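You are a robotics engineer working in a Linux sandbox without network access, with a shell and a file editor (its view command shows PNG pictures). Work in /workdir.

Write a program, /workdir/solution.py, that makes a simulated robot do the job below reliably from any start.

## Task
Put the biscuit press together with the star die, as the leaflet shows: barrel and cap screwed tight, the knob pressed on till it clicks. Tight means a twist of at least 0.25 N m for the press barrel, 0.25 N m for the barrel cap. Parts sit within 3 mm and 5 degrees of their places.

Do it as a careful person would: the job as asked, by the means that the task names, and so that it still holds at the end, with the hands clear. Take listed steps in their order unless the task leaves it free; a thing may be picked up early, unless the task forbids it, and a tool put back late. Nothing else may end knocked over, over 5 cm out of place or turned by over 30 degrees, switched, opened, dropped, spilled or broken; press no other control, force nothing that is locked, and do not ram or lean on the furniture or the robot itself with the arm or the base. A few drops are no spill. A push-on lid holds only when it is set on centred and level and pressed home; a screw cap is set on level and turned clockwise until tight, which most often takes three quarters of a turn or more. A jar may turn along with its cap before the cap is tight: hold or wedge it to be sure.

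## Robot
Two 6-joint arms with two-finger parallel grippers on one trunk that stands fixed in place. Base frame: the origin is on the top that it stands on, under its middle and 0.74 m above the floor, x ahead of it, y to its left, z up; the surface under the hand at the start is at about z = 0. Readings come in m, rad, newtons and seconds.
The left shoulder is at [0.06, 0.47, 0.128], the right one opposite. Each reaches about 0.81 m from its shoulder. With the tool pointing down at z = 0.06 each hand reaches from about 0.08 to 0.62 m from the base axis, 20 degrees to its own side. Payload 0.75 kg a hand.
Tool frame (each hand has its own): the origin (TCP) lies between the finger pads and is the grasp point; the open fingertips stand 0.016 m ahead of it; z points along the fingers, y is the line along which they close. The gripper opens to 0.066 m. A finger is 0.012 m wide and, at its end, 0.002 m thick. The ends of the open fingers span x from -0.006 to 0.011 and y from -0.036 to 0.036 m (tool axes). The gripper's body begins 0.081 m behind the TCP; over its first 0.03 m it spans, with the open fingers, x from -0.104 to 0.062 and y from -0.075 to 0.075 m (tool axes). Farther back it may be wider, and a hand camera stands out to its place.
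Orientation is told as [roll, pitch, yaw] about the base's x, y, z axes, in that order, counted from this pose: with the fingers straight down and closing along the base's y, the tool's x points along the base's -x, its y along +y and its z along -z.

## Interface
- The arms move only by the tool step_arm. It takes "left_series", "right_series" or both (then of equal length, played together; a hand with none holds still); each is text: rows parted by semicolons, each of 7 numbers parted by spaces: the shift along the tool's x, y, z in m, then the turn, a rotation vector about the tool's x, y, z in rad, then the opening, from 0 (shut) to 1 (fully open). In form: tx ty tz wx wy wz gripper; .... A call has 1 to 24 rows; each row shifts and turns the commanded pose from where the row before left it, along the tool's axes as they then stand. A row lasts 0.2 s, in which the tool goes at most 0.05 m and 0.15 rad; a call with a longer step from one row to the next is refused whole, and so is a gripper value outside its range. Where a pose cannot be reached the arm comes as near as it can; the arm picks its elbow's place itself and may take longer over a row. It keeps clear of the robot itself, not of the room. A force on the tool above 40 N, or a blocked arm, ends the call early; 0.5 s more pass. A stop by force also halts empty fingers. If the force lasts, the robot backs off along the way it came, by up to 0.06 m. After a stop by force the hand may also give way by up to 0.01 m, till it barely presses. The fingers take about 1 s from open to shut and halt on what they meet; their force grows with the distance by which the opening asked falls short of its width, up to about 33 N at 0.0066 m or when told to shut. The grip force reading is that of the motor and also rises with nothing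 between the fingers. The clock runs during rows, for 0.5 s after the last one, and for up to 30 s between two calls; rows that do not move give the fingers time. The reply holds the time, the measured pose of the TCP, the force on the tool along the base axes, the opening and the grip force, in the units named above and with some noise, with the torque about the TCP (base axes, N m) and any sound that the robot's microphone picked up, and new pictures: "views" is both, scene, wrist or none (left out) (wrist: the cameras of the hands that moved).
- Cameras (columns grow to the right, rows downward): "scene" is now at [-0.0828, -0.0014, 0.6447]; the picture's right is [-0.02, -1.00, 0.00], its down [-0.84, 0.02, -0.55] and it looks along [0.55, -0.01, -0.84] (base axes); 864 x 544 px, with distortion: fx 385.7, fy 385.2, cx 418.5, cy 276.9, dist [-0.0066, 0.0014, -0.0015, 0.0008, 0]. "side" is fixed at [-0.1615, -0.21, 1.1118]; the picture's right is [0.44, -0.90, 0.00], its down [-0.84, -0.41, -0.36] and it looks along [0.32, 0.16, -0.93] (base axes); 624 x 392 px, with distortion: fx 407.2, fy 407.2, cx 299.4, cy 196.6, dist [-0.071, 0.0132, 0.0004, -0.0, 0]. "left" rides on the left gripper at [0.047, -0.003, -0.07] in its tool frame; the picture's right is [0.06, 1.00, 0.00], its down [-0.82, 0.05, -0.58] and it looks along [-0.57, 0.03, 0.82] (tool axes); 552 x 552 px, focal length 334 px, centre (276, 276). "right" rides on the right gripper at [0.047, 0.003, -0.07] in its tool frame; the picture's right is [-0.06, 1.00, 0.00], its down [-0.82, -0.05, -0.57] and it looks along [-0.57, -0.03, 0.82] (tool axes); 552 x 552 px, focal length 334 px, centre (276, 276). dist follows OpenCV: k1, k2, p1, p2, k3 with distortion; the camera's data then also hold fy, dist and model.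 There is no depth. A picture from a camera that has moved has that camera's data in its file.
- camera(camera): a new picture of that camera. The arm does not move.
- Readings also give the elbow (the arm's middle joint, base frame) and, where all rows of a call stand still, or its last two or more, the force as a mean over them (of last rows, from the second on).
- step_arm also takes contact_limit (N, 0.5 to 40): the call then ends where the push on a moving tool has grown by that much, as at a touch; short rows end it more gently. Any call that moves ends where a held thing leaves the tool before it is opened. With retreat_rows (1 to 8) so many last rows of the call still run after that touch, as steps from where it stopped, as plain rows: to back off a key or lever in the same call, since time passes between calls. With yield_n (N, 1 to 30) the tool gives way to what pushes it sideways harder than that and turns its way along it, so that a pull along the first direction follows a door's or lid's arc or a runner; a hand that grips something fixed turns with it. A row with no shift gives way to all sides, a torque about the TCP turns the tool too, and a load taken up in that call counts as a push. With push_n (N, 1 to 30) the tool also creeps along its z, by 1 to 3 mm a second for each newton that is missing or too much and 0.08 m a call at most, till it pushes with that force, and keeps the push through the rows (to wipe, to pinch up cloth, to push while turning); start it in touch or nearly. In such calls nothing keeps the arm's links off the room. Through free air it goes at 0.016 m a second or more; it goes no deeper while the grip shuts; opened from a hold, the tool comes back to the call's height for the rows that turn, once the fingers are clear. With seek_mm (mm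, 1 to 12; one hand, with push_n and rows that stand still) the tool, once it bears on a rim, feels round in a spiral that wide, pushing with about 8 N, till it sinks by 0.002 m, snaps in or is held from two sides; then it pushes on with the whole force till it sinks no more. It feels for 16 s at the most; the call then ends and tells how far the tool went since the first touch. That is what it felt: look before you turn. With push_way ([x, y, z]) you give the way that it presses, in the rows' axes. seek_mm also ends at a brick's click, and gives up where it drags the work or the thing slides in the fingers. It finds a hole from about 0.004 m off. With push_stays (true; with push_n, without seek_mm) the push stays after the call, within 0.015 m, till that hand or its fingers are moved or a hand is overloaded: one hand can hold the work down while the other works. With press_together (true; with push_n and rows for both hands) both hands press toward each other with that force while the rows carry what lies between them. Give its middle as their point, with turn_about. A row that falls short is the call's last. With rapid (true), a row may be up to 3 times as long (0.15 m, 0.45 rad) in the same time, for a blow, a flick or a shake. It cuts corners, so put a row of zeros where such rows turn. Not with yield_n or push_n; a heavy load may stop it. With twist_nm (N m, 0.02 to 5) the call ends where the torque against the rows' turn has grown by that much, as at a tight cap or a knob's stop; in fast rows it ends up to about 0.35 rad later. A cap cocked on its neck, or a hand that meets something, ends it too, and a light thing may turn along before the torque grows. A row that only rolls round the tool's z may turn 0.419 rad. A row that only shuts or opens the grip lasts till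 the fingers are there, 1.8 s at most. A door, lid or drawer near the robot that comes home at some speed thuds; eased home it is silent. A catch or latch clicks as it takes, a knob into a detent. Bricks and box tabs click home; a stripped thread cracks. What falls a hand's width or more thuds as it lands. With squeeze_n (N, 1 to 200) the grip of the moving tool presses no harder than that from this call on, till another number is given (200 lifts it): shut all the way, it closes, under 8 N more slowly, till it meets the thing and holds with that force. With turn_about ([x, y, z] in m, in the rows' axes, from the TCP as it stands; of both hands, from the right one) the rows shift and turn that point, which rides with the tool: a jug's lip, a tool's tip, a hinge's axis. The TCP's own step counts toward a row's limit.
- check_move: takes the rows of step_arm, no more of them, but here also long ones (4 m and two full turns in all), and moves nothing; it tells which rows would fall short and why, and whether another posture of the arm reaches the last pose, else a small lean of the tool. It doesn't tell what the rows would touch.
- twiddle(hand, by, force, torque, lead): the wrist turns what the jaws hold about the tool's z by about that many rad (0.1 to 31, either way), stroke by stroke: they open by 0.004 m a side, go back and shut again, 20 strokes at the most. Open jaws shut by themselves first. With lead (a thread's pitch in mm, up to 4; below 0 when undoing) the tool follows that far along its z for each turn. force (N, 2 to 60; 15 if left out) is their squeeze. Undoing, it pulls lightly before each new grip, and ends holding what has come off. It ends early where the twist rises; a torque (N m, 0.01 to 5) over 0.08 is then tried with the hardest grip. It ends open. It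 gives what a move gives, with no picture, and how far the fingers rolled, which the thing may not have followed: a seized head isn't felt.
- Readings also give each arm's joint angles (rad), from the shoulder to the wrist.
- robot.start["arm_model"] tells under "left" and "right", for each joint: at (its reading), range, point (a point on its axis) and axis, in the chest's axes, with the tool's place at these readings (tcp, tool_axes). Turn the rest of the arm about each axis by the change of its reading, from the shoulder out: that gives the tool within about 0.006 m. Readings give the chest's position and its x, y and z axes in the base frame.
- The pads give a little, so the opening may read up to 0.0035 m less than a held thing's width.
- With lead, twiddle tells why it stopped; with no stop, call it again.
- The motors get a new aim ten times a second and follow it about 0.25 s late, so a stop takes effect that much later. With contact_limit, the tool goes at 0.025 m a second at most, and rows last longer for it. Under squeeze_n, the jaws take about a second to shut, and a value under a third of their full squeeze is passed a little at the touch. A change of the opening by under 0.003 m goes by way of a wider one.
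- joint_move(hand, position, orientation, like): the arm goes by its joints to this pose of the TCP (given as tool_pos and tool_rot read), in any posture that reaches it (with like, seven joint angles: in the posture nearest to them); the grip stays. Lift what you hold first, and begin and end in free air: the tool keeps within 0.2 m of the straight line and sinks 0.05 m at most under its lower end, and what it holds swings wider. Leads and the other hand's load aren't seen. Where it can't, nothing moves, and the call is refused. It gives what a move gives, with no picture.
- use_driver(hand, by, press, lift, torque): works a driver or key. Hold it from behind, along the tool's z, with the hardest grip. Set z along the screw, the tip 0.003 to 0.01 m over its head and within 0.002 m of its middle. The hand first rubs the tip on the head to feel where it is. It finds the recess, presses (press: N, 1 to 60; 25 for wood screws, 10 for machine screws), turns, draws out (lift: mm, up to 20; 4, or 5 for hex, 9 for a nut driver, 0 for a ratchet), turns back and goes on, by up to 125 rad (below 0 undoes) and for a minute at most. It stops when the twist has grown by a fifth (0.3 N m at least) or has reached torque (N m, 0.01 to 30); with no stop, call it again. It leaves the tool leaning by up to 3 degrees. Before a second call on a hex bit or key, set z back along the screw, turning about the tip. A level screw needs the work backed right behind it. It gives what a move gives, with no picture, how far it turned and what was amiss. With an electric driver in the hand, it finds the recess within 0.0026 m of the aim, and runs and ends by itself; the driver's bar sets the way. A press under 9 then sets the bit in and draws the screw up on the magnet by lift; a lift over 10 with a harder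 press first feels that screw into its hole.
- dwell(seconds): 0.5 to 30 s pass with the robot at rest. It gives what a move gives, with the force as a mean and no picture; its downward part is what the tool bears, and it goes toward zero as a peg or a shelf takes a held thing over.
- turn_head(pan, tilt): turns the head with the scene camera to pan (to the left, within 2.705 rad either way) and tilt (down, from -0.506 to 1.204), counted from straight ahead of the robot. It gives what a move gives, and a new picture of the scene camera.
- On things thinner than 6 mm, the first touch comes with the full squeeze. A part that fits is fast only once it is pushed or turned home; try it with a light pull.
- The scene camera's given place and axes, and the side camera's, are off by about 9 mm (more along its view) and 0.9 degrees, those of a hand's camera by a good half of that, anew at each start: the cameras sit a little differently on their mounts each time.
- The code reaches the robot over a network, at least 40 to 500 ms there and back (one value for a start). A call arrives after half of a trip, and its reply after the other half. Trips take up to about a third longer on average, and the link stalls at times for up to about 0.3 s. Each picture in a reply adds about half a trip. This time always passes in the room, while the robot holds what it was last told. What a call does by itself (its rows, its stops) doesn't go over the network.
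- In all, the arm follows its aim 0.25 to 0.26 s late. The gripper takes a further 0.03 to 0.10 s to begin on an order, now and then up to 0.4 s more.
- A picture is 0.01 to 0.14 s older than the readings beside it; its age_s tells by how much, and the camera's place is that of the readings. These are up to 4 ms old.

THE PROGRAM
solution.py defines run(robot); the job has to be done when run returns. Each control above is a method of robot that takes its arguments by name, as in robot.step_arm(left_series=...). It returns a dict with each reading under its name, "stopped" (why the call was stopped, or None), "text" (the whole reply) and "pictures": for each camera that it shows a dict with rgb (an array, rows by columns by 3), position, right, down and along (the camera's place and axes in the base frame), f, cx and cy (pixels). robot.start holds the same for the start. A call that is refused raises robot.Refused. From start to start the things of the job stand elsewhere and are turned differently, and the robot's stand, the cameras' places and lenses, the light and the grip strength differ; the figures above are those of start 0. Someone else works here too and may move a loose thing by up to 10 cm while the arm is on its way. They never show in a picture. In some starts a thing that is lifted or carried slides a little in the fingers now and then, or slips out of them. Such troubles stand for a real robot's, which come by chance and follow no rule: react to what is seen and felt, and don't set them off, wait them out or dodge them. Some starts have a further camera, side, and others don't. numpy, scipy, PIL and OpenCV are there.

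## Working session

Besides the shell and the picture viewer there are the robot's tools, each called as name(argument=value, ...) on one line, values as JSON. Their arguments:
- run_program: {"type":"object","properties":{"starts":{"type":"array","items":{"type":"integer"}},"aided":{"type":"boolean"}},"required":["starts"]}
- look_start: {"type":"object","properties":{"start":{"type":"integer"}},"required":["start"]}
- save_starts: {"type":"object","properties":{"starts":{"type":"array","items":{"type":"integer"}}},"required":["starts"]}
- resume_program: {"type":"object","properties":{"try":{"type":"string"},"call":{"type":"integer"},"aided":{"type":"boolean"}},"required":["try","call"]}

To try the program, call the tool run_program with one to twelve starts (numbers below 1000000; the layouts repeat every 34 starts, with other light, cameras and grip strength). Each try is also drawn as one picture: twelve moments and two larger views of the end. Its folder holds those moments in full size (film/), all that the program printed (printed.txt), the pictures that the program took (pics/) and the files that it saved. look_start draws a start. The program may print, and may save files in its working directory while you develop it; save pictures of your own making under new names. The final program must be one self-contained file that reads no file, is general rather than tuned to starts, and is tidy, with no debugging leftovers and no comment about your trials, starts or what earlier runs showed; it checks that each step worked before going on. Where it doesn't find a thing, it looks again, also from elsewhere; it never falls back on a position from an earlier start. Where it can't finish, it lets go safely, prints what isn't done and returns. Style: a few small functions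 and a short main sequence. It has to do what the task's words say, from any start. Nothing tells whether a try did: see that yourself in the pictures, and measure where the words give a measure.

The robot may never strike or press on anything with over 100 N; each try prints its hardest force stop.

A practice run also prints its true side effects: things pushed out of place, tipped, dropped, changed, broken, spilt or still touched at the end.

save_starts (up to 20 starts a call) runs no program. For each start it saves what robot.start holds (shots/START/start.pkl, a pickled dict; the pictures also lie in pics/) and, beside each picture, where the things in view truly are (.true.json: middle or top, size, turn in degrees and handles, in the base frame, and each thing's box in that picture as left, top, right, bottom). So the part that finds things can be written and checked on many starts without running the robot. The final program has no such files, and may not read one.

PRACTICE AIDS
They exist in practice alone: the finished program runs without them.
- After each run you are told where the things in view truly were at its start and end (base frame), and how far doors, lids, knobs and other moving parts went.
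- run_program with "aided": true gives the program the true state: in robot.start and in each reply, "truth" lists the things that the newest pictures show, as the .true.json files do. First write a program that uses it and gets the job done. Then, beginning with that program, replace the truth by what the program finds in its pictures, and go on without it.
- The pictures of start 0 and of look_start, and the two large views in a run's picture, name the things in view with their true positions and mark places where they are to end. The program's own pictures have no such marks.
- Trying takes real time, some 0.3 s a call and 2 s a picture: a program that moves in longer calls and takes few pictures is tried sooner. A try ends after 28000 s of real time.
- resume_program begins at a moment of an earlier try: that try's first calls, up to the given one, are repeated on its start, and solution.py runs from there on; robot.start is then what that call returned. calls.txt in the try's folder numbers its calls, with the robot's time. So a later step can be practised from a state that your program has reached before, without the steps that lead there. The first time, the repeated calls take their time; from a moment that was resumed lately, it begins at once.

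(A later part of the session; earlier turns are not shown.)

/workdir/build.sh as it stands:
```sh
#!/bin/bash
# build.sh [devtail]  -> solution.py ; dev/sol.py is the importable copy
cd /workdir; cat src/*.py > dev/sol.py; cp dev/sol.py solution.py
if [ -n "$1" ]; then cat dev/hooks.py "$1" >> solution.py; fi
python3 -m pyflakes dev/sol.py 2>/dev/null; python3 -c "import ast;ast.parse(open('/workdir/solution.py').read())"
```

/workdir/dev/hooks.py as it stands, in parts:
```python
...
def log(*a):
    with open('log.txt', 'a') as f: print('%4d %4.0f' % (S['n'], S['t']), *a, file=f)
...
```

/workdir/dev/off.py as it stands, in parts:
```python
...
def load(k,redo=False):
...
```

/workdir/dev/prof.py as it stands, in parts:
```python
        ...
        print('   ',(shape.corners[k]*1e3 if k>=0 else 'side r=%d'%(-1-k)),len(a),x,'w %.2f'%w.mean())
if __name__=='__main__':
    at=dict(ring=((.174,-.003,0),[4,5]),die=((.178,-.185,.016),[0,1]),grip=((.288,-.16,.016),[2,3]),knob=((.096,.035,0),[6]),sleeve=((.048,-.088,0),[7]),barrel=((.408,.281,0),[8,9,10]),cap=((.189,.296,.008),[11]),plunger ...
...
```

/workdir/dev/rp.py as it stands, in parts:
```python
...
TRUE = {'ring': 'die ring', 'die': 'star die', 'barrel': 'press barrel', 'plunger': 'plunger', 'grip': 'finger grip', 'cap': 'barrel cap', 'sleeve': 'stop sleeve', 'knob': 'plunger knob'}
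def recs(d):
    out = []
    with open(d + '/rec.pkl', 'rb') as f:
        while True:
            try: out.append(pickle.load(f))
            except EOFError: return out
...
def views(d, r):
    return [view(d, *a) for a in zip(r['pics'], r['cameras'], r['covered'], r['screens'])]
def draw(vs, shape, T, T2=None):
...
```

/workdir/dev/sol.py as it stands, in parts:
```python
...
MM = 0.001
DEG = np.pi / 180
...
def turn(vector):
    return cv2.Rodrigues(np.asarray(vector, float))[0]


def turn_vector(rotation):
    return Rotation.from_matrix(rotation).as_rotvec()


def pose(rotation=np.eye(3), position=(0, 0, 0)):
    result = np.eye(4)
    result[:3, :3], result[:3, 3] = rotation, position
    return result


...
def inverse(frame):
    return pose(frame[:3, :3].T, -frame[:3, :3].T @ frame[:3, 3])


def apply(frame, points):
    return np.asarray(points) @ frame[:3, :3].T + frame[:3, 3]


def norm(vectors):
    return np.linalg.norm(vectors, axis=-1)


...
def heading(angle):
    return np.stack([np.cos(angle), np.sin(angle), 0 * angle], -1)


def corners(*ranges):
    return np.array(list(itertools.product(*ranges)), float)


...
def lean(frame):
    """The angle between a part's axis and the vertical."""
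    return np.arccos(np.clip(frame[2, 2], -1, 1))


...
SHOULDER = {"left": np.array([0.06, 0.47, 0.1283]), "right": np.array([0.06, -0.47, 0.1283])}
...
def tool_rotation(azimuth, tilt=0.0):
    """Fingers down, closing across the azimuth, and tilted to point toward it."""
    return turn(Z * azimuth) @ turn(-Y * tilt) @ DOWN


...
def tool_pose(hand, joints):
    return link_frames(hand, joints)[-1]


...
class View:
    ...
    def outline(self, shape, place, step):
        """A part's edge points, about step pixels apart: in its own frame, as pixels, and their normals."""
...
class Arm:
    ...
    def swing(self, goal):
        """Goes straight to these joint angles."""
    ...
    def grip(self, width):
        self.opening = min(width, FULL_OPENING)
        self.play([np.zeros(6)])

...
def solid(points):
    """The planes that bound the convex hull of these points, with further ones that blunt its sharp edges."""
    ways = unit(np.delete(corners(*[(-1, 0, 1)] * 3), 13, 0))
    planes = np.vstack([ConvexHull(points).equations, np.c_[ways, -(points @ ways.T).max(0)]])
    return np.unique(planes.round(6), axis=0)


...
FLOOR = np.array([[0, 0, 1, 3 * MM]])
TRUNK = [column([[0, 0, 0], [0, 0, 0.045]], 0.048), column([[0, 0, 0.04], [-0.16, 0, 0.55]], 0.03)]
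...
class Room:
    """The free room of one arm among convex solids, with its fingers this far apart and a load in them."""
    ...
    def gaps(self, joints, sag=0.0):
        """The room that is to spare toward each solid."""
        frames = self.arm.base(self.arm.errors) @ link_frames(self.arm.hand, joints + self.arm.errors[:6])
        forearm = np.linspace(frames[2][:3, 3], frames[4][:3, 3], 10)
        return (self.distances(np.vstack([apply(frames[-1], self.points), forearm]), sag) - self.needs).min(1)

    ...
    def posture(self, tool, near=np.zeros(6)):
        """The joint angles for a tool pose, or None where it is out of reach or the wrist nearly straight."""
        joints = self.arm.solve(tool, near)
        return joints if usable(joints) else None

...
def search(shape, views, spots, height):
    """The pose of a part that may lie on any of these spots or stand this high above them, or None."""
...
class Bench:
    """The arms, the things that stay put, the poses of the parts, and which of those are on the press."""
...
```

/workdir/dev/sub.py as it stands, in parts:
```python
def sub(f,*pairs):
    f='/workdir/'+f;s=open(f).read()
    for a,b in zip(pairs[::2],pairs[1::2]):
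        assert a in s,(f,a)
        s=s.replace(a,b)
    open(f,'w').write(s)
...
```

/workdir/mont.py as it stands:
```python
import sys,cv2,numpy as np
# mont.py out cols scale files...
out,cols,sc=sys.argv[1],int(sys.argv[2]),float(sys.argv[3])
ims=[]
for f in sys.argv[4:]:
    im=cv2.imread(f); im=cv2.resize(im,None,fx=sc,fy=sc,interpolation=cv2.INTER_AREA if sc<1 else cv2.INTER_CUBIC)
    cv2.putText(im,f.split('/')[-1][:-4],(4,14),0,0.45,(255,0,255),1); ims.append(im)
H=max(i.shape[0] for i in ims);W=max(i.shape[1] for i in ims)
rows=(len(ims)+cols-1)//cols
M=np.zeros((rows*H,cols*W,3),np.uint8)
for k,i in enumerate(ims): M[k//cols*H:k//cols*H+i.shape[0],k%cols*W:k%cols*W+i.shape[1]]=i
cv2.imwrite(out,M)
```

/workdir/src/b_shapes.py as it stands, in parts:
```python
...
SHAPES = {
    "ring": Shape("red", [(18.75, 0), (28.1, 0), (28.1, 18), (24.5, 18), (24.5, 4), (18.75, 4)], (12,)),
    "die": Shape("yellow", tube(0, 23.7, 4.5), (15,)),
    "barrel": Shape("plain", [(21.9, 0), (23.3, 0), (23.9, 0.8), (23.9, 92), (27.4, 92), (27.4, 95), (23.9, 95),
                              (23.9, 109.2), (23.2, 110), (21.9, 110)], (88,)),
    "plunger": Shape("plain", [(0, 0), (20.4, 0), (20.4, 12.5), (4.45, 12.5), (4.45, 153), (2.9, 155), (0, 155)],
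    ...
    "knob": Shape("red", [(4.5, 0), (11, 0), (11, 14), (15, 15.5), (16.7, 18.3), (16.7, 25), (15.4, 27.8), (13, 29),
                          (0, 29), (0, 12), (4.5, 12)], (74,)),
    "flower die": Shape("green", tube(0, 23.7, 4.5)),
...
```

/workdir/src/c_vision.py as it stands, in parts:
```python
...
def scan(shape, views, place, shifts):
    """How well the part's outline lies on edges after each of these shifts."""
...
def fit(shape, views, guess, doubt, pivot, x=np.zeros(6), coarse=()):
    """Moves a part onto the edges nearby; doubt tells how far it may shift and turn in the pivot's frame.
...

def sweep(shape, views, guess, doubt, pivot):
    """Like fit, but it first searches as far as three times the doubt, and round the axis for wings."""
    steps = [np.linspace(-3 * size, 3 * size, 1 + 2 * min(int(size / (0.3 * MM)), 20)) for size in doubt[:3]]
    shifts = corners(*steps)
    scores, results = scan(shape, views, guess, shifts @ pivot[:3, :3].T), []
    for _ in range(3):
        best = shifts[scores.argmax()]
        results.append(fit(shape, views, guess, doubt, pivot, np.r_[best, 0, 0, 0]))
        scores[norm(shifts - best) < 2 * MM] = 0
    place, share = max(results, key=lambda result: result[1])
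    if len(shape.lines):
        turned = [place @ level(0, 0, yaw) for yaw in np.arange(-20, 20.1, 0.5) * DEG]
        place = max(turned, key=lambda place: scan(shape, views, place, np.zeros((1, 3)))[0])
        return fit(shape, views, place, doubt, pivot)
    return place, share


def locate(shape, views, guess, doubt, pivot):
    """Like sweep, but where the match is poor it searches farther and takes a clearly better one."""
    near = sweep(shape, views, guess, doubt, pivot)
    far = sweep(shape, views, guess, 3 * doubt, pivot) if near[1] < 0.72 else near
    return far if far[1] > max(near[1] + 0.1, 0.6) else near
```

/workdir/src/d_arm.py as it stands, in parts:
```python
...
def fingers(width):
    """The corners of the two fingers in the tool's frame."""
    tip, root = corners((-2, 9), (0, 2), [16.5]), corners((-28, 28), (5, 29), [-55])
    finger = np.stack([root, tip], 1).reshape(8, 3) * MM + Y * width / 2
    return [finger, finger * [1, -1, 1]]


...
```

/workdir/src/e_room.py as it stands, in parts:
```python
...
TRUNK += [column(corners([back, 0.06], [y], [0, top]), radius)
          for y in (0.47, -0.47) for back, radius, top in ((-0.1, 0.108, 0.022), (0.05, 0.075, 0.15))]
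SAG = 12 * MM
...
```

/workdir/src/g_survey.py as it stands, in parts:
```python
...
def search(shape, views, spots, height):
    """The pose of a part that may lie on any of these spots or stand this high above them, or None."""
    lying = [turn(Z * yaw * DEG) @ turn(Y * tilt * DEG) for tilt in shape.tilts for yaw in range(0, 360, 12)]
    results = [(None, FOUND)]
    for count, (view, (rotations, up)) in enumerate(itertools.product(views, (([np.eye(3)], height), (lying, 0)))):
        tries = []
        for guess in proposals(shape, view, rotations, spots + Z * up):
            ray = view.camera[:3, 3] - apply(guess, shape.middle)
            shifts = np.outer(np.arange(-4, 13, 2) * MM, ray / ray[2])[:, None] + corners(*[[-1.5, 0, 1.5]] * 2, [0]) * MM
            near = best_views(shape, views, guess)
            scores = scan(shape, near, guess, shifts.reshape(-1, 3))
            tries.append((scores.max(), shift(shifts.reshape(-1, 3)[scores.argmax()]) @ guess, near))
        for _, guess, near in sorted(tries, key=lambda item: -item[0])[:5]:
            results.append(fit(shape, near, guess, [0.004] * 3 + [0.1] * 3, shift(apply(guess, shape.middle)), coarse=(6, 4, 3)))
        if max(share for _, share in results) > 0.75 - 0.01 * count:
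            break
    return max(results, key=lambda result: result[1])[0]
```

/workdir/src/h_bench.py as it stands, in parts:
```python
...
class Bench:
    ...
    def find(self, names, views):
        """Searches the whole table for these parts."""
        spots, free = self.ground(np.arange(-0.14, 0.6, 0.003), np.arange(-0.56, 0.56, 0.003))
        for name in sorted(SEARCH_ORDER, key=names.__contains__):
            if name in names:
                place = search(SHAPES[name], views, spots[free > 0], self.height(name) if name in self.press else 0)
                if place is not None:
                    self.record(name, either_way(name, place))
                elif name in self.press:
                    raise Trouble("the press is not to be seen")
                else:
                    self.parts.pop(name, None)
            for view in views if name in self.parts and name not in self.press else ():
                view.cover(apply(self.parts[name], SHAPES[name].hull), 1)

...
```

View /workdir/v/a.png

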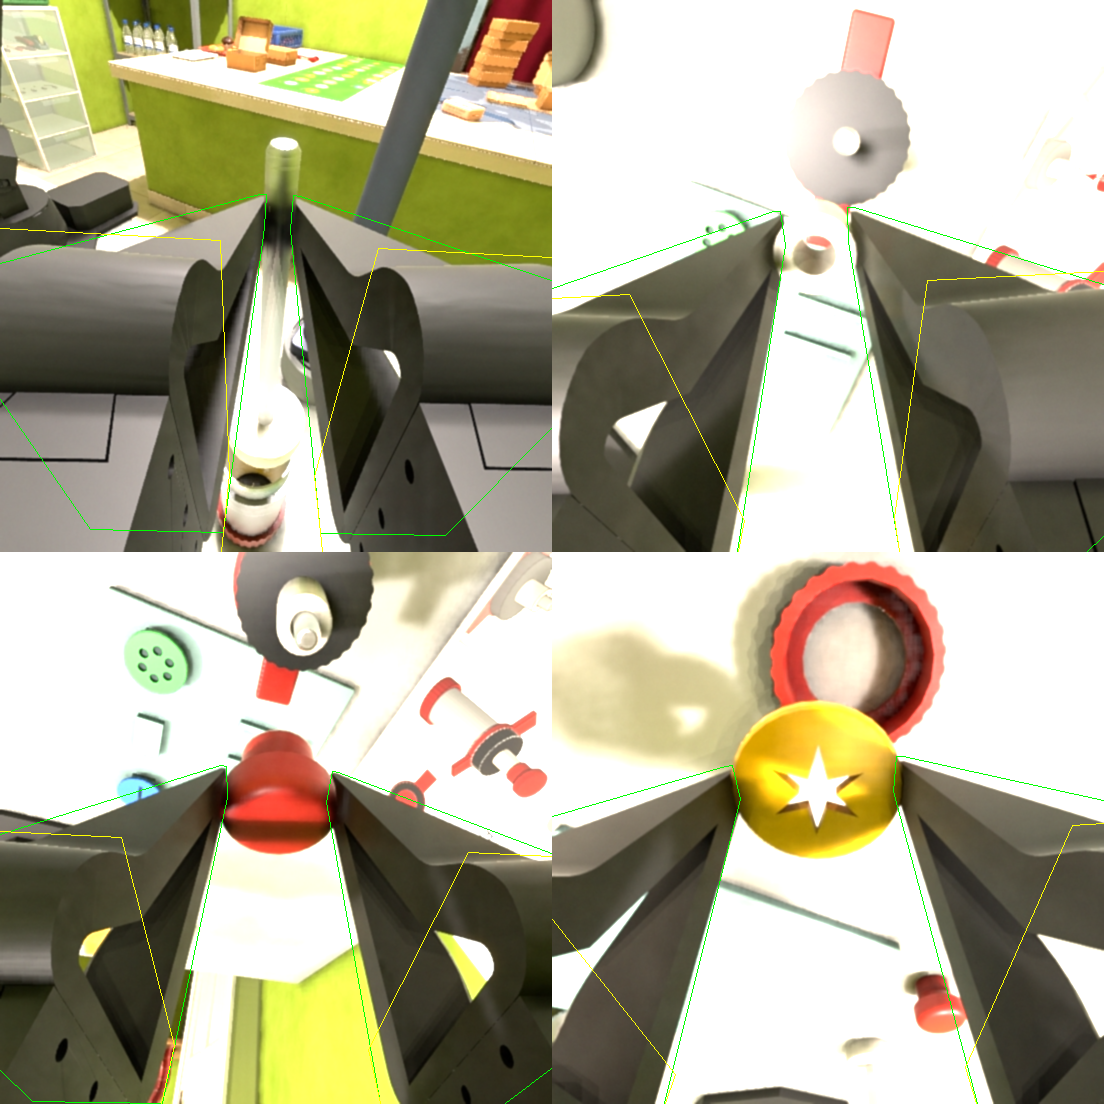

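```bash
cd /workdir && cat > dev/p9.py <<'E'

def run(robot):
    b = Bench(robot); rng = np.random.default_rng(1); out = []
    for a in b.arms: a.swing(a.home)
    arm = b.arms[1]
    room = Room(arm, [FLOOR] + [solid(p) for p in TRUNK], 0.04)
    arm.grip(0.04)
    while len(out) < 700:
        own = len(out) < 400
        p = (SHOULDER['right'] * [1, 1, 0] if own else np.zeros(3)) + heading(np.array(rng.uniform(-.8, 2) if own else rng.uniform(-2, .8))) * rng.uniform(.07, .24) + Z * (rng.uniform(.01, .05) if own or rng.random() < .5 else rng.uniform(.05, .25))
        T = pose(tool_rotation(rng.uniform(0, 2 * np.pi), rng.uniform(-60, 60) * DEG), p)
        q = room.posture(T)
        if q is None: continue
        g = room.gaps(q)
        if g[0] < 0 or not -.005 < g[1:].min() < .05: continue
        # via a point above
        S0 = tool_pose('right', arm.joints); rows = []
        step = inverse(S0) @ T
        s = ' '.join('%.5f' % x for x in [*step[:3, 3], *turn_vector(step[:3, :3]), .6])
        try: t = robot.check_move(right_series=s)['text']
        except robot.Refused as e: t = 'REFUSED ' + str(e)
        out.append((T, q, g, t))
    pickle.dump(out, open('probe.pkl', 'wb'))
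E
./build.sh dev/p9.py
```

```text
(no output)
```

run_program(starts=[47])

```text
start 47: the program ran to its end; ended at 104 s after 704 calls; force stops 0; side effects: none; picture: runs/043_start47/film.png
truly, at the start (base frame, m): die ring middle [0.299, -0.071, 0.009], turned -85.0 degrees; star die middle [0.178, -0.285, 0.019], turned 90.0 degrees; plunger middle [0.103, -0.13, 0.078], turned -176.0 degrees; finger grip middle [0.288, -0.26, 0.019], turned -90.0 degrees; stop sleeve middle [0.224, -0.418, 0.009], turned 0.0 degrees; press barrel middle [0.047, 0.142, 0.055], turned 60.0 degrees; barrel cap middle [0.245, 0.281, 0.008], turned 89.0 degrees; plunger knob middle [0.13, 0.017, 0.015], turned 152.0 degrees; barrel board middle [0.238, 0.12, 0.004], turned -90.0 degrees; press leaflet middle [0.489, -0.075, 0.133], turned -81.0 degrees; die board middle [0.238, -0.285, 0.008], turned -90.0 degrees; flower die middle [0.178, -0.21, 0.019], turned 90.0 degrees; ribbon die middle [0.178, -0.36, 0.019], turned 90.0 degrees
truly, at the end (base frame, m): die ring middle [0.299, -0.071, 0.009], turned -85.0 degrees; star die middle [0.178, -0.285, 0.019], turned 90.0 degrees; plunger middle [0.103, -0.13, 0.078], turned -176.0 degrees; finger grip middle [0.288, -0.26, 0.019], turned -90.0 degrees; stop sleeve middle [0.224, -0.418, 0.009], turned 0.0 degrees; press barrel middle [0.047, 0.142, 0.055], turned 60.0 degrees; barrel cap middle [0.245, 0.281, 0.008], turned 89.0 degrees; plunger knob middle [0.13, 0.017, 0.015], turned 152.0 degrees; ribbon die middle [0.178, -0.36, 0.019], turned 90.0 degrees; die board middle [0.238, -0.285, 0.008], turned -90.0 degrees; flower die middle [0.178, -0.21, 0.019], turned 90.0 degrees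; yellow t-shirt middle [0.2, -0.793, 0.011]
```

```bash
cd /workdir/dev && python3 - <<'E'
from rp import *
import re, collections
out = pickle.load(open('/workdir/runs/043_start47/probe.pkl','rb'))
c = collections.Counter(re.sub(r'-?\d+\.?\d*', '#', o[3])[:330] for o in out)
for k, n in c.most_common(12): print(n, k)
E
```

```text
481 every row is in reach
91 right hand would fall short: row # (row #: joint # at its end (# is at the shoulder); short by # m and # rad; another posture of the arm reaches the last pose)
69 right hand would fall short: row # (row #: the arm would meet the robot's body; short by # m and # rad; no clear posture reaches the last pose from here; it does with the tool turned by [#, #, #] rad about the base axes)
34 right hand would fall short: row # (row #: the arm would meet the robot's body; short by # m and # rad; no clear posture reaches the last pose from here)
21 right hand would fall short: row # (row #: the arm would meet the robot's body; short by # m and # rad; another posture of the arm reaches the last pose)
2 right hand would fall short: row # (row #: joint # at its end (# is at the shoulder); short by # m and # rad; no clear posture reaches the last pose from here)
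2 right hand would fall short: row # (row #: joint # at its end (# is at the shoulder); short by # m and # rad; no clear posture reaches the last pose from here; it does with the tool turned by [#, #, #] rad about the base axes)
```

```bash
cd /workdir/dev && cat > t10.py <<'E'
from rp import *
import re
out = pickle.load(open('/workdir/runs/043_start47/probe.pkl','rb'))
bad = np.array(['no clear' in o[3] for o in out]); good = np.array(['every row' in o[3] for o in out])
G = np.array([o[2] for o in out]) * 1e3
own = np.arange(len(out)) < 400
for nm, sel in (('own', own), ('pole', ~own)):
    for lo in range(-5, 50, 5):
        m = sel & (G[:, 1:].min(1) >= lo) & (G[:, 1:].min(1) < lo + 5)
        print(nm, lo, 'bad', (m & bad).sum(), 'good', (m & good).sum(), 'which', np.bincount(G[m & bad, 1:].argmin(1), minlength=6))
for o, b, g in zip(out, bad, G):
    if b and g[1:].min() > 18: print(o[0][:3, 3] * 1e3, o[0][:3, 2], o[1], g, re.findall(r'short by \S+', o[3]))
E
python3 t10.py
```

```text
own -5 bad 42 good 3 which [ 0  0  0  0 10 32]
own 0 bad 31 good 9 which [ 0  0  0  0 11 20]
own 5 bad 13 good 15 which [ 0  0  0  0  3 10]
own 10 bad 6 good 24 which [0 0 0 0 4 2]
own 15 bad 3 good 18 which [0 0 0 0 0 3]
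own 20 bad 0 good 27 which [0 0 0 0 0 0]
own 25 bad 1 good 20 which [0 0 0 0 0 1]
own 30 bad 0 good 42 which [0 0 0 0 0 0]
own 35 bad 0 good 41 which [0 0 0 0 0 0]
own 40 bad 0 good 25 which [0 0 0 0 0 0]
own 45 bad 0 good 41 which [0 0 0 0 0 0]
pole -5 bad 11 good 10 which [7 4 0 0 0 0]
pole 0 bad 0 good 15 which [0 0 0 0 0 0]
pole 5 bad 0 good 27 which [0 0 0 0 0 0]
pole 10 bad 0 good 22 which [0 0 0 0 0 0]
pole 15 bad 0 good 21 which [0 0 0 0 0 0]
pole 20 bad 0 good 17 which [0 0 0 0 0 0]
pole 25 bad 0 good 19 which [0 0 0 0 0 0]
pole 30 bad 0 good 17 which [0 0 0 0 0 0]
pole 35 bad 0 good 26 which [0 0 0 0 0 0]
pole 40 bad 0 good 16 which [0 0 0 0 0 0]
pole 45 bad 0 good 26 which [0 0 0 0 0 0]
[ 249.4 -474.3   38.7] [ 0.1 -0.8 -0.6] [ 0.7  0.   2.6 -0.8  1.2  2.7] [ 20.8 301.6 327.2 650.6 682.5  31.3  29. ] ['short by 0.006']
```

```bash
cd /workdir && python3 - <<'E'
import re, glob, collections, numpy as np
sh = collections.defaultdict(list); F = collections.defaultdict(list)
for f in sorted(glob.glob('runs/04[02]_start*/log.txt')):
    L = open(f).read().split('\n'); name = None
    for i, l in enumerate(L):
        m = re.search(r'grasp (\w+) \w+ tilt (-?\d+)', l)
        if m: name = m.group(1); first = True
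        m = re.search(r'sight (\w+) .* share ([\d.]+)', l)
        if m and name == m.group(1) and first: sh[name].append(float(m.group(2)))
        m = re.search(r'creep \w+ left (\S+) .* F \[\s*(\S+)\s+(\S+)\s+(\S+?)\s*\]', l)
        if m and name and first: F[name].append(float(m.group(4))); first = False
for n in sh: print(n, sorted(sh[n])[:14], len(sh[n]), 'F', sorted(F[n])[-6:])
E
```

```text
die [0.82, 0.82, 0.82, 0.83, 0.83, 0.83, 0.84, 0.86, 0.86, 0.87, 0.87, 0.87, 0.87, 0.88] 16 F [4.6, 4.6, 4.6, 4.8, 5.3, 5.4]
barrel [0.57, 0.78, 0.8, 0.83, 0.84, 0.85, 0.86, 0.86, 0.87, 0.88, 0.88, 0.89, 0.89, 0.9] 21 F [4.3, 4.6, 4.6, 5.1, 5.1, 5.5]
plunger [0.59, 0.81, 0.88, 0.91, 0.93, 0.93, 0.93, 0.93, 0.93, 0.94, 0.94, 0.95, 0.95, 0.96] 16 F [4.7, 4.8, 5.3, 7.4, 11.1, 22.8]
grip [0.8, 0.8, 0.81, 0.81, 0.82, 0.82, 0.83, 0.83, 0.84, 0.84, 0.85, 0.85, 0.87] 13 F [3.7, 3.8, 4.2, 4.4, 4.4, 4.5]
cap [0.75, 0.78, 0.8, 0.81, 0.81, 0.82, 0.82, 0.83, 0.84, 0.84, 0.86, 0.87, 0.89] 13 F [4.3, 4.3, 4.7, 4.8, 7.2, 8.7]
sleeve [0.5, 0.68, 0.7, 0.72, 0.73, 0.73, 0.76, 0.78, 0.83, 0.87, 0.88, 0.89, 0.9, 0.91] 18 F [4.3, 4.4, 4.5, 4.5, 4.7, 10.0]
knob [0.11, 0.35, 0.38, 0.38, 0.4, 0.53, 0.68, 0.81, 0.82, 0.83, 0.84, 0.88, 0.89, 0.91] 17 F [4.4, 4.6, 4.7, 4.8, 4.8, 5.0]
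ring [0.1, 0.11, 0.12, 0.74, 0.85, 0.87, 0.87, 0.87, 0.89, 0.9, 0.9, 0.9, 0.91, 0.92] 17 F [3.3, 3.3, 3.4, 3.7, 4.2, 4.4]
```

```bash
cd /workdir && grep -H "sight.* share 0.5[0-9]\|sight.* share 0.6[0-2]" runs/04[02]_start*/log.txt | cut -c6-150 | head -30
```

```text
040_start41/log.txt: 943 1168     sight plunger [172.5   2.1   9.6] tilt [-0.1  0. ] moved [1.3 0.5 0.1] share 0.55 0.55 0.62
040_start57/log.txt: 486  805     sight plunger [331.6 354.4  20.5] tilt [-3.6 57. ] moved [ 0.3 -0.5 -0.4] share 0.59 0.59 0.60
040_start62/log.txt: 116  178     sight barrel [301.7  45.2  31. ] tilt [  2.8 -56.7] moved [-0.   2.   2.6] share 0.57 0.57 0.60
040_start65/log.txt: 558  773     sight barrel [160.5  12.3   8.4] tilt [-0.2  0. ] moved [-0.5  0.9  0. ] share 0.58 0.58 0.58
042_start47/log.txt: 597  746     sight barrel [230.6 -11.1   8.4] tilt [-0.3  0.4] moved [-0.4  0.4 -0.3] share 0.59 0.59 0.64
042_start50/log.txt:1014 1177     sight knob [286.8  74.4  11.1] tilt [-4.4 55.4] moved [-0.6 -0.4  0.5] share 0.53 0.53 0.58
042_start53/log.txt: 944 1220     sight sleeve [ 287.3 -292.3    7.6] tilt [-0.4 -0.2] moved [ 0.6  0.7 -0.6] share 0.50 0.50 0.50
```

```bash
cd /workdir && R=runs/04; python3 mont.py v/a.png 2 0.6 ${R}2_start53/o0944_sleeve_sigh.jpg ${R}0_start57/o0486_plunge_sigh.jpg ${R}0_start62/o0116_barrel_sigh.jpg ${R}0_start41/o0943_plunge_sigh.jpg ${R}2_start47/o0597_barrel_sigh.jpg ${R}0_start65/o0558_barrel_sigh.jpg; grep "search sleeve" ${R}2_start53/log.txt;  awk '$1>=936 && $1<=1015' ${R}2_start53/log.txt | cut -c1-170
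```

```text
 102  115    search sleeve [ 286.7 -293.     8.2] tilt [-0.5  0. ]
1014 1298    search sleeve [ 360.7 -266.4    8.5] tilt [ 0.8 -0.5]
 937 1209   grasp sleeve right tilt 0 q [0.6 0.  2.3 0.  0.9 0.5]
 944 1220     sight sleeve [ 287.3 -292.3    7.6] tilt [-0.4 -0.2] moved [ 0.6  0.7 -0.6] share 0.50 0.50 0.50
 960 1237     creep right left 0.2 miss [ 0.  -0.9 -0.2] calls 11 F [ 0.8 -0.5  4.3] q [0.6 0.  2.3 0.  0.9 0.4]
 961 1238     grip right w 0.0 gf 21.3 moved [-0.4 -0.1 -0.6] F [ 0.1 -1.   2.1]
 961 1238 !!!! TROUBLE the fingers did not close on the sleeve ['attempt', 'mount', 'put_on', 'fetch', 'take_hold', 'clasp']
 962 1239     grip right w 13.9 gf 0.0 moved [-0.4  0.2 -0.2] F [1.5 0.2 3.3]
 963 1240     route m 0.015 1 ends -0 181 park
 966 1243    not there: sleeve 1
1014 1298    not there: sleeve 11
1014 1298    search sleeve [ 360.7 -266.4    8.5] tilt [ 0.8 -0.5]
1014 1298   grasp sleeve right tilt 0 q [ 0.6  0.2  2.   0.   1.  -1. ]
```

View /workdir/v/a.png

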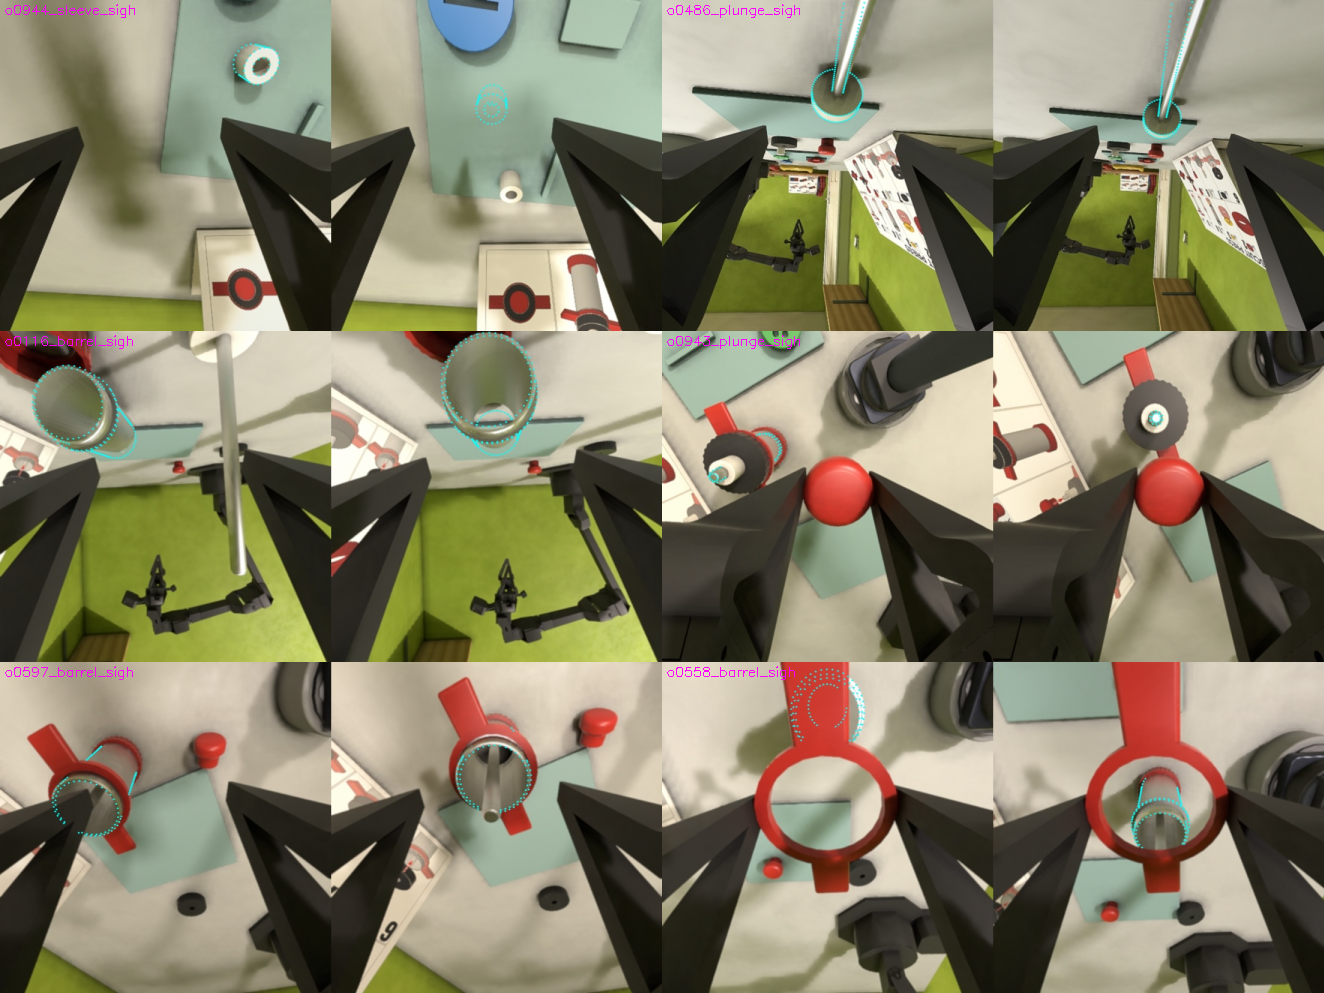

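```bash
cd /workdir && cat dev/sub.py && python3 - <<'E'
import sys; sys.path.insert(0, 'dev')
from sub import *
sub('src/c_vision.py', '''def locate(shape, views, guess, doubt, pivot):
    """Like sweep, but where the match is poor it searches farther and takes a clearly better one."""
    near = sweep(shape, views, guess, doubt, pivot)
    far = sweep(shape, views, guess, 3 * doubt, pivot) if near[1] < 0.72 else near
    return far if far[1] > max(near[1] + 0.1, 0.6) else near
''', '''def rock(shape, views, guess, doubt, pivot):
    """Like sweep, but it also searches over tilts of the part's axis."""
    doubt, tries = np.r_[doubt[:3], [max(doubt[3:5])] * 3], []
    shifts, tilts = corners(*[np.arange(-5, 6) * 1.4 * MM] * 3), corners(*[np.arange(-5, 6) * 3 * DEG] * 2, [0])
    shifts = shifts[norm(shifts) < 7.1 * MM]
    for tilt in tilts[norm(tilts) < 3.2 * doubt[3]] @ (inverse(pivot) @ guess)[:3, :3].T:
        scores = scan(shape, views, pivot @ pose(turn(tilt)) @ inverse(pivot) @ guess, shifts @ pivot[:3, :3].T)
        tries.append((scores.max(), np.r_[shifts[scores.argmax()], tilt]))
    return best_match(fit(shape, views, guess, doubt, pivot, x, (5, 4)) for _, x in sorted(tries, key=lambda t: -t[0])[:6])


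def locate(shape, views, guess, doubt, pivot):
    """Like sweep, but where the match is not good it searches farther and takes a clearly better one."""
    place, share = sweep(shape, views, guess, doubt, pivot)
    if share < 0.8:
        far, far_share = best_match([sweep(shape, views, guess, 3 * doubt, pivot), rock(shape, views, place, 3 * doubt, pivot)])
        if far_share > max(share + (0.03 if lean(inverse(place) @ far) > 3 * DEG else 0.08), 0.55):
            return far, far_share
    return place, share
''')
sub('src/c_vision.py', '''    place, share = max(results, key=lambda result: result[1])
''', '''    place, share = best_match(results)
''')
sub('src/c_vision.py', '''def sweep(shape, views, guess, doubt, pivot):''', '''def best_match(results):
    return max(results, key=lambda result: result[1])


def sweep(shape, views, guess, doubt, pivot):''')
sub('src/g_survey.py', '''    return max(results, key=lambda result: result[1])[0]''', '''    return best_match(results)[0]''')
sub('src/g_survey.py', '''        if max(share for _, share in results) >''', '''        if best_match(results)[1] >''')
sub('src/d_arm.py', '''    """The corners of the two fingers in the tool's frame."""
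    tip, root = corners((-2, 9), (0, 2), [16.5]), corners((-28, 28), (5, 29), [-55])
    finger = np.stack([root, tip], 1).reshape(8, 3) * MM + Y * width / 2
    return [finger, finger * [1, -1, 1]]
''', '''    """The corners of the two fingers and of their feet in the tool's frame."""
    tip, root = corners((-2, 9), (0, 2), [16.5]), corners((-28, 28), (5, 29), [-55])
    blocks = np.stack([root, tip], 1).reshape(8, 3), corners((-28, 28), (5, 29), (-68, -47))
    return [(block * MM + Y * width / 2) * [1, side, 1] for block in blocks for side in (1, -1)]
''')
sub('src/e_room.py', '''((-0.1, 0.108, 0.022), (0.05, 0.075, 0.15))''', '''((-0.1, 0.122, 0.034), (0.05, 0.092, 0.15))''')
sub('src/h_bench.py', '''spots[free > 0], self.height''', '''spots[free > -0.015], self.height''')
sub('src/b_shapes.py', '''(0, 29), (0, 12), (4.5, 12)], (74,)),''', '''(0, 29), (0, 12), (4.5, 12)], (90, 74, 180)),''')
E
./build.sh; cd dev; cat > t11.py <<'E'
"""replay all recorded locates with the present locate; list those that change"""
from rp import *
import time
t0 = time.time(); n = 0
for d in sorted(glob.glob('/workdir/runs/042_start*'))[int(sys.argv[1])::2]:
    for r in recs(d):
        if r['kind'] == 'locate' and r['share'] < .8:
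            shape, vs = SHAPES[r['name']], views(d, r); n += 1
            T, s = locate(shape, vs, r['guess'], r['doubt'], r['pivot'])
            e = inverse(r['place']) @ T
            if norm(e[:3, 3]) > .5 * MM or lean(e) > 1 * DEG:
                c = r['truth'].get(TRUE[r['name']], {'centre': np.zeros(3)})['centre']
                print(d[-2:], r['n'], r['who'][:7], r['name'], 'err', (apply(r['place'], shape.middle) - c) * 1e3, '->', (apply(T, shape.middle) - c) * 1e3, 'turned %.1f' % (lean(e) / DEG), '%.2f -> %.2f' % (r['share'], s), flush=True)
                cv2.imwrite('/workdir/v/r_%s_%d_%s.jpg' % (d[-2:], r['n'], r['name']), draw(vs, shape, T))
print(n, time.time() - t0)
E
export OMP_NUM_THREADS=1 OPENBLAS_NUM_THREADS=1; (python3 t11.py 0 > m1.txt &  python3 t11.py 1 > m2.txt; wait); cat m1.txt m2.txt
```

```text
def sub(f,*pairs):
    f='/workdir/'+f;s=open(f).read()
    for a,b in zip(pairs[::2],pairs[1::2]):
        assert a in s,(f,a)
        s=s.replace(a,b)
    open(f,'w').write(s)
def cut(f,a,b,new):
    f='/workdir/'+f;s=open(f).read();i=s.index(a);j=s.index(b,i) if b else len(s)
    open(f,'w').write(s[:i]+new+s[j:])
47 235 sight die err [-0.7 -0.  -1.4] -> [-0.2  0.6 -1.7] turned 3.5 0.72 -> 0.85
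47 467 measure plunger err [-0.6 -0.5  4. ] -> [-0.5 -0.2 -0.1] turned 0.4 0.79 -> 0.93
47 959 sight cap err [-0.6  0.2  0.9] -> [-0.7  0.3  0.1] turned 0.3 0.69 -> 0.79
50 457 measure barrel err [ 1.1 -1.3 -0.7] -> [ 1.2 -1.2 -0.3] turned 1.1 0.67 -> 0.82
50 1014 sight knob err [  0.7 -14.6  -2.3] -> [  0.6 -13.9  -2.3] turned 2.6 0.53 -> 0.62
57 984 sight plunger err [2.4 2.9 1. ] -> [ 1.9  2.3 -0.1] turned 0.1 0.78 -> 0.88
62 288 sight die err [-1.4 -2.6 -0.7] -> [-0.6 -1.3 -2.3] turned 4.1 0.76 -> 0.86
62 1017 measure sleeve err [ 1.3 -0.9 -0.3] -> [ 3.9 -0.5 -3.6] turned 7.9 0.56 -> 0.72
123 205.5212631225586
48 324 measure barrel err [ 0.1  3.4 -0.6] -> [-1.9 -0.6  1.4] turned 4.1 0.61 -> 0.71
48 327 measure barrel err [ 0.1  3.5 -0.2] -> [-1.8 -0.3 -0.3] turned 5.3 0.63 -> 0.72
48 457 measure barrel err [-2.7  0.4  0.3] -> [-1.9 -0.5 -0.1] turned 1.2 0.74 -> 0.85
48 684 measure plunger err [-3.6  1.1  0.8] -> [0.5 5.3 0. ] turned 5.0 0.73 -> 0.87
48 1189 sight plunger err [-0.6 -0.9  1.2] -> [ 2.4 -0.2  1.1] turned 2.3 0.67 -> 0.78
48 1275 measure knob err [-2.2  1.9  0.7] -> [-3.   0.8  0.7] turned 5.1 0.42 -> 0.55
48 1284 measure knob err [-1.4  2.5  1.2] -> [-2.2  1.5  1.1] turned 5.4 0.43 -> 0.56
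48 1287 measure knob err [-1.8  3.   0.3] -> [-2.7  1.8  0.2] turned 7.3 0.45 -> 0.62
48 1293 measure knob err [-2.5  0.3  0.4] -> [-3.1  0.3  0.6] turned 5.7 0.40 -> 0.65
48 1301 measure knob err [-1.1 -1.1 -1. ] -> [-0.4 -0.1  0.3] turned 6.6 0.38 -> 0.66
48 1307 measure knob err [-1.3 -0.7 -0.9] -> [-0.4  0.4  0.6] turned 6.8 0.40 -> 0.65
48 1441 sight knob err [-1.9 -0.3 -0.5] -> [-2.3  0.1  0.1] turned 0.0 0.73 -> 0.83
53 1154 sight knob err [ 2.2 -0.9 -1. ] -> [2.  0.2 0.2] turned 0.4 0.80 -> 0.91
59 226 sight die err [ 6.2  1.8 -3.7] -> [ 5.9 -0.  -1.2] turned 1.8 0.65 -> 0.86
59 262 measure barrel err [ 5.3 -0.5  2.9] -> [ 5.5 -0.5  1.7] turned 1.5 0.68 -> 0.89
66 967 measure sleeve err [ 3.3  1.6 -0.4] -> [ 4.1 -0.5 -3.3] turned 6.7 0.67 -> 0.74
143 213.87830471992493
```

```bash
cd /workdir && python3 mont.py v/a.png 3 0.7 v/r_62_1017_sleeve.jpg v/r_66_967_sleeve.jpg v/r_48_684_plunger.jpg v/r_48_1275_knob.jpg v/r_48_1293_knob.jpg v/r_48_324_barrel.jpg; python3 - <<'E'
import cv2, numpy as np
def crop(f, xs):
    im = cv2.imread(f); return im
ims = [cv2.imread('/workdir/v/r_%s.jpg' % n) for n in ('48_1189_plunger', '62_288_die', '47_235_die')]
cv2.imwrite('/workdir/v/b.png', np.vstack([i[:330] for i in ims]))
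E
```

```text
(no output)
```

View /workdir/v/a.png

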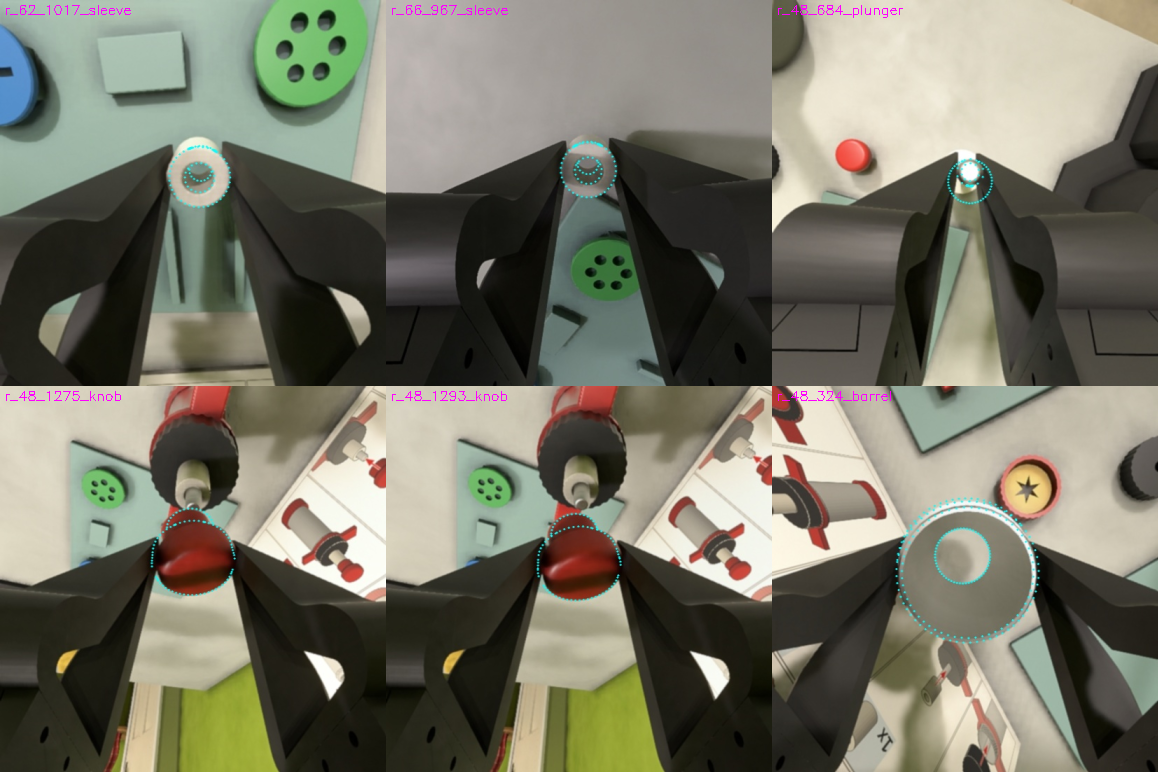

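View /workdir/v/b.png

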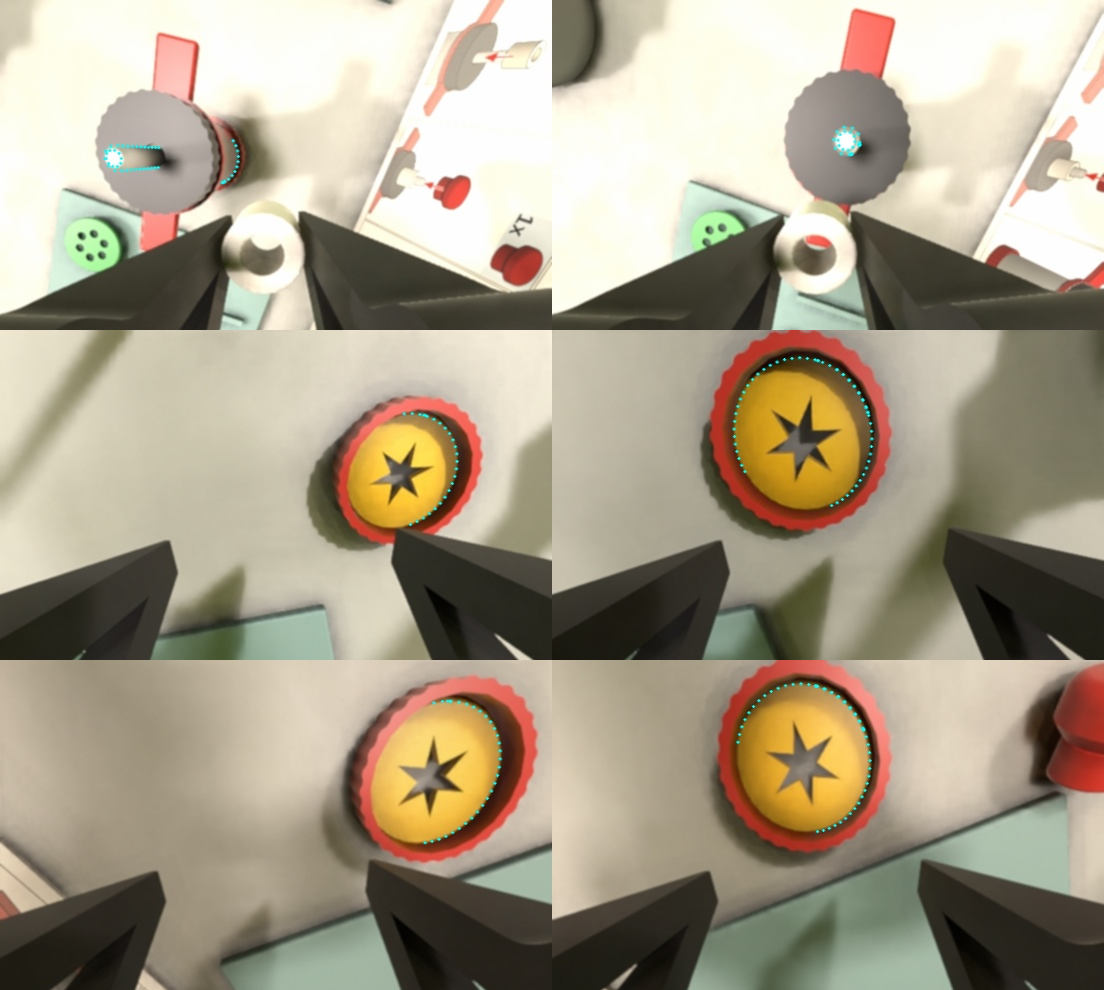

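```bash
cd /workdir/dev && cat > zoom.py <<'E'
from rp import *
def zoom(v, shape, T, size=420, pad=1.25, gain=1.0):
    px = v.outline(shape, T, 5)[1]; px = px[(px > 0).all(1) & (px < 552).all(1)]
    c = (px.min(0) + px.max(0)) / 2; k = size / (np.ptp(px, axis=0).max() * pad)
    M = np.array([[k, 0, size / 2 - k * c[0]], [0, k, size / 2 - k * c[1]]])
    im = cv2.warpAffine(np.clip(v.rgb * gain, 0, 255).astype(np.uint8)[..., ::-1], M, (size, size), flags=cv2.INTER_CUBIC)
    for u in px: cv2.circle(im, tuple(np.round((M @ [*u, 1]) * 16).astype(int)), 20, (255, 255, 0), -1, cv2.LINE_AA, 4)
    return im
def sheet(ims, cols, f):
    ims = ims + [ims[0] * 0] * (-len(ims) % cols)
    cv2.imwrite(f, np.vstack([np.hstack(ims[i:i + cols]) for i in range(0, len(ims), cols)]))
if __name__ == '__main__':
    name, who = sys.argv[1:3]; ims = []
    for d in sorted(glob.glob('/workdir/runs/042_start*')):
        rs = [r for r in recs(d) if r['kind'] == 'locate' and r['name'] == name and r['who'].startswith(who)]
        for r in rs[:1] + rs[-1:]:
            v = views(d, r)[-1]; T, s = fit(SHAPES[name], views(d, r), r['place'], r['doubt'], r['pivot'])
            im = zoom(v, SHAPES[name], T, 330); cv2.putText(im, '%s %d %.2f' % (d[-2:], r['n'], s), (4, 14), 0, .5, (255, 0, 255), 1); ims.append(im)
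    sheet(ims[:12], 4, sys.argv[3])
E
python3 zoom.py sleeve meas /workdir/v/a.png; python3 zoom.py knob meas /workdir/v/b.png; cat prof.py | head -40
```

```text
from geo import *
def refine(shape,obs):
    """obs: list of (view,T). prints per-corner corrections"""
    acc={}
    for v,T in obs:
        P,px,n=v.outline(shape,T,1.5);ok=v.shows(px);P,px,n=P[ok],px[ok],n[ok]
        m,s=v.nearest_edges(px,n,1.5);r=norm(P[:,:2]);rad=unit(P*[1,1,0])
        jr=((v.project(apply(T,P+rad*1e-4))-px)*n).sum(1)*10;jz=((v.project(apply(T,P+Z*1e-4))-px)*n).sum(1)*10
        d=norm(np.c_[r,P[:,2]][:,None]-shape.corners);k=np.where(d.min(1)<1e-6,d.argmin(1),-1-np.round(r*1e3).astype(int))
        for i in range(len(P)):
            if s[i]>5: acc.setdefault(k[i],[]).append((jr[i],jz[i],m[i]))
    for k in sorted(acc):
        a=np.array(acc[k])
        if len(a)<12: continue
        w=np.ones(len(a))
        for _ in range(8):
            x=np.linalg.solve(a[:,:2].T@(a[:,:2]*w[:,None])+np.eye(2),a[:,:2].T@(a[:,2]*w));w=1/(1+((a[:,2]-a[:,:2]@x)/.6)**2)
        print('   ',(shape.corners[k]*1e3 if k>=0 else 'side r=%d'%(-1-k)),len(a),x,'w %.2f'%w.mean())
if __name__=='__main__':
    at=dict(ring=((.174,-.003,0),[4,5]),die=((.178,-.185,.016),[0,1]),grip=((.288,-.16,.016),[2,3]),knob=((.096,.035,0),[6]),sleeve=((.048,-.088,0),[7]),barrel=((.408,.281,0),[8,9,10]),cap=((.189,.296,.008),[11]),plunger=((.084,.276,0),[12,13,14]))
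    for n,(p,ks) in at.items():
        V=[mkview(pics[k]) for k in ks];T0=pose(turn(Z*np.pi/2),p)
        T,sh=fit(SHAPES[n],V,T0,[.003,.003,0.0003,0,0,.02*(n=='grip')]);print(n,(T[:3,3]-p)*1e3,round(sh,2))
        refine(SHAPES[n],[(v,T) for v in V])
```

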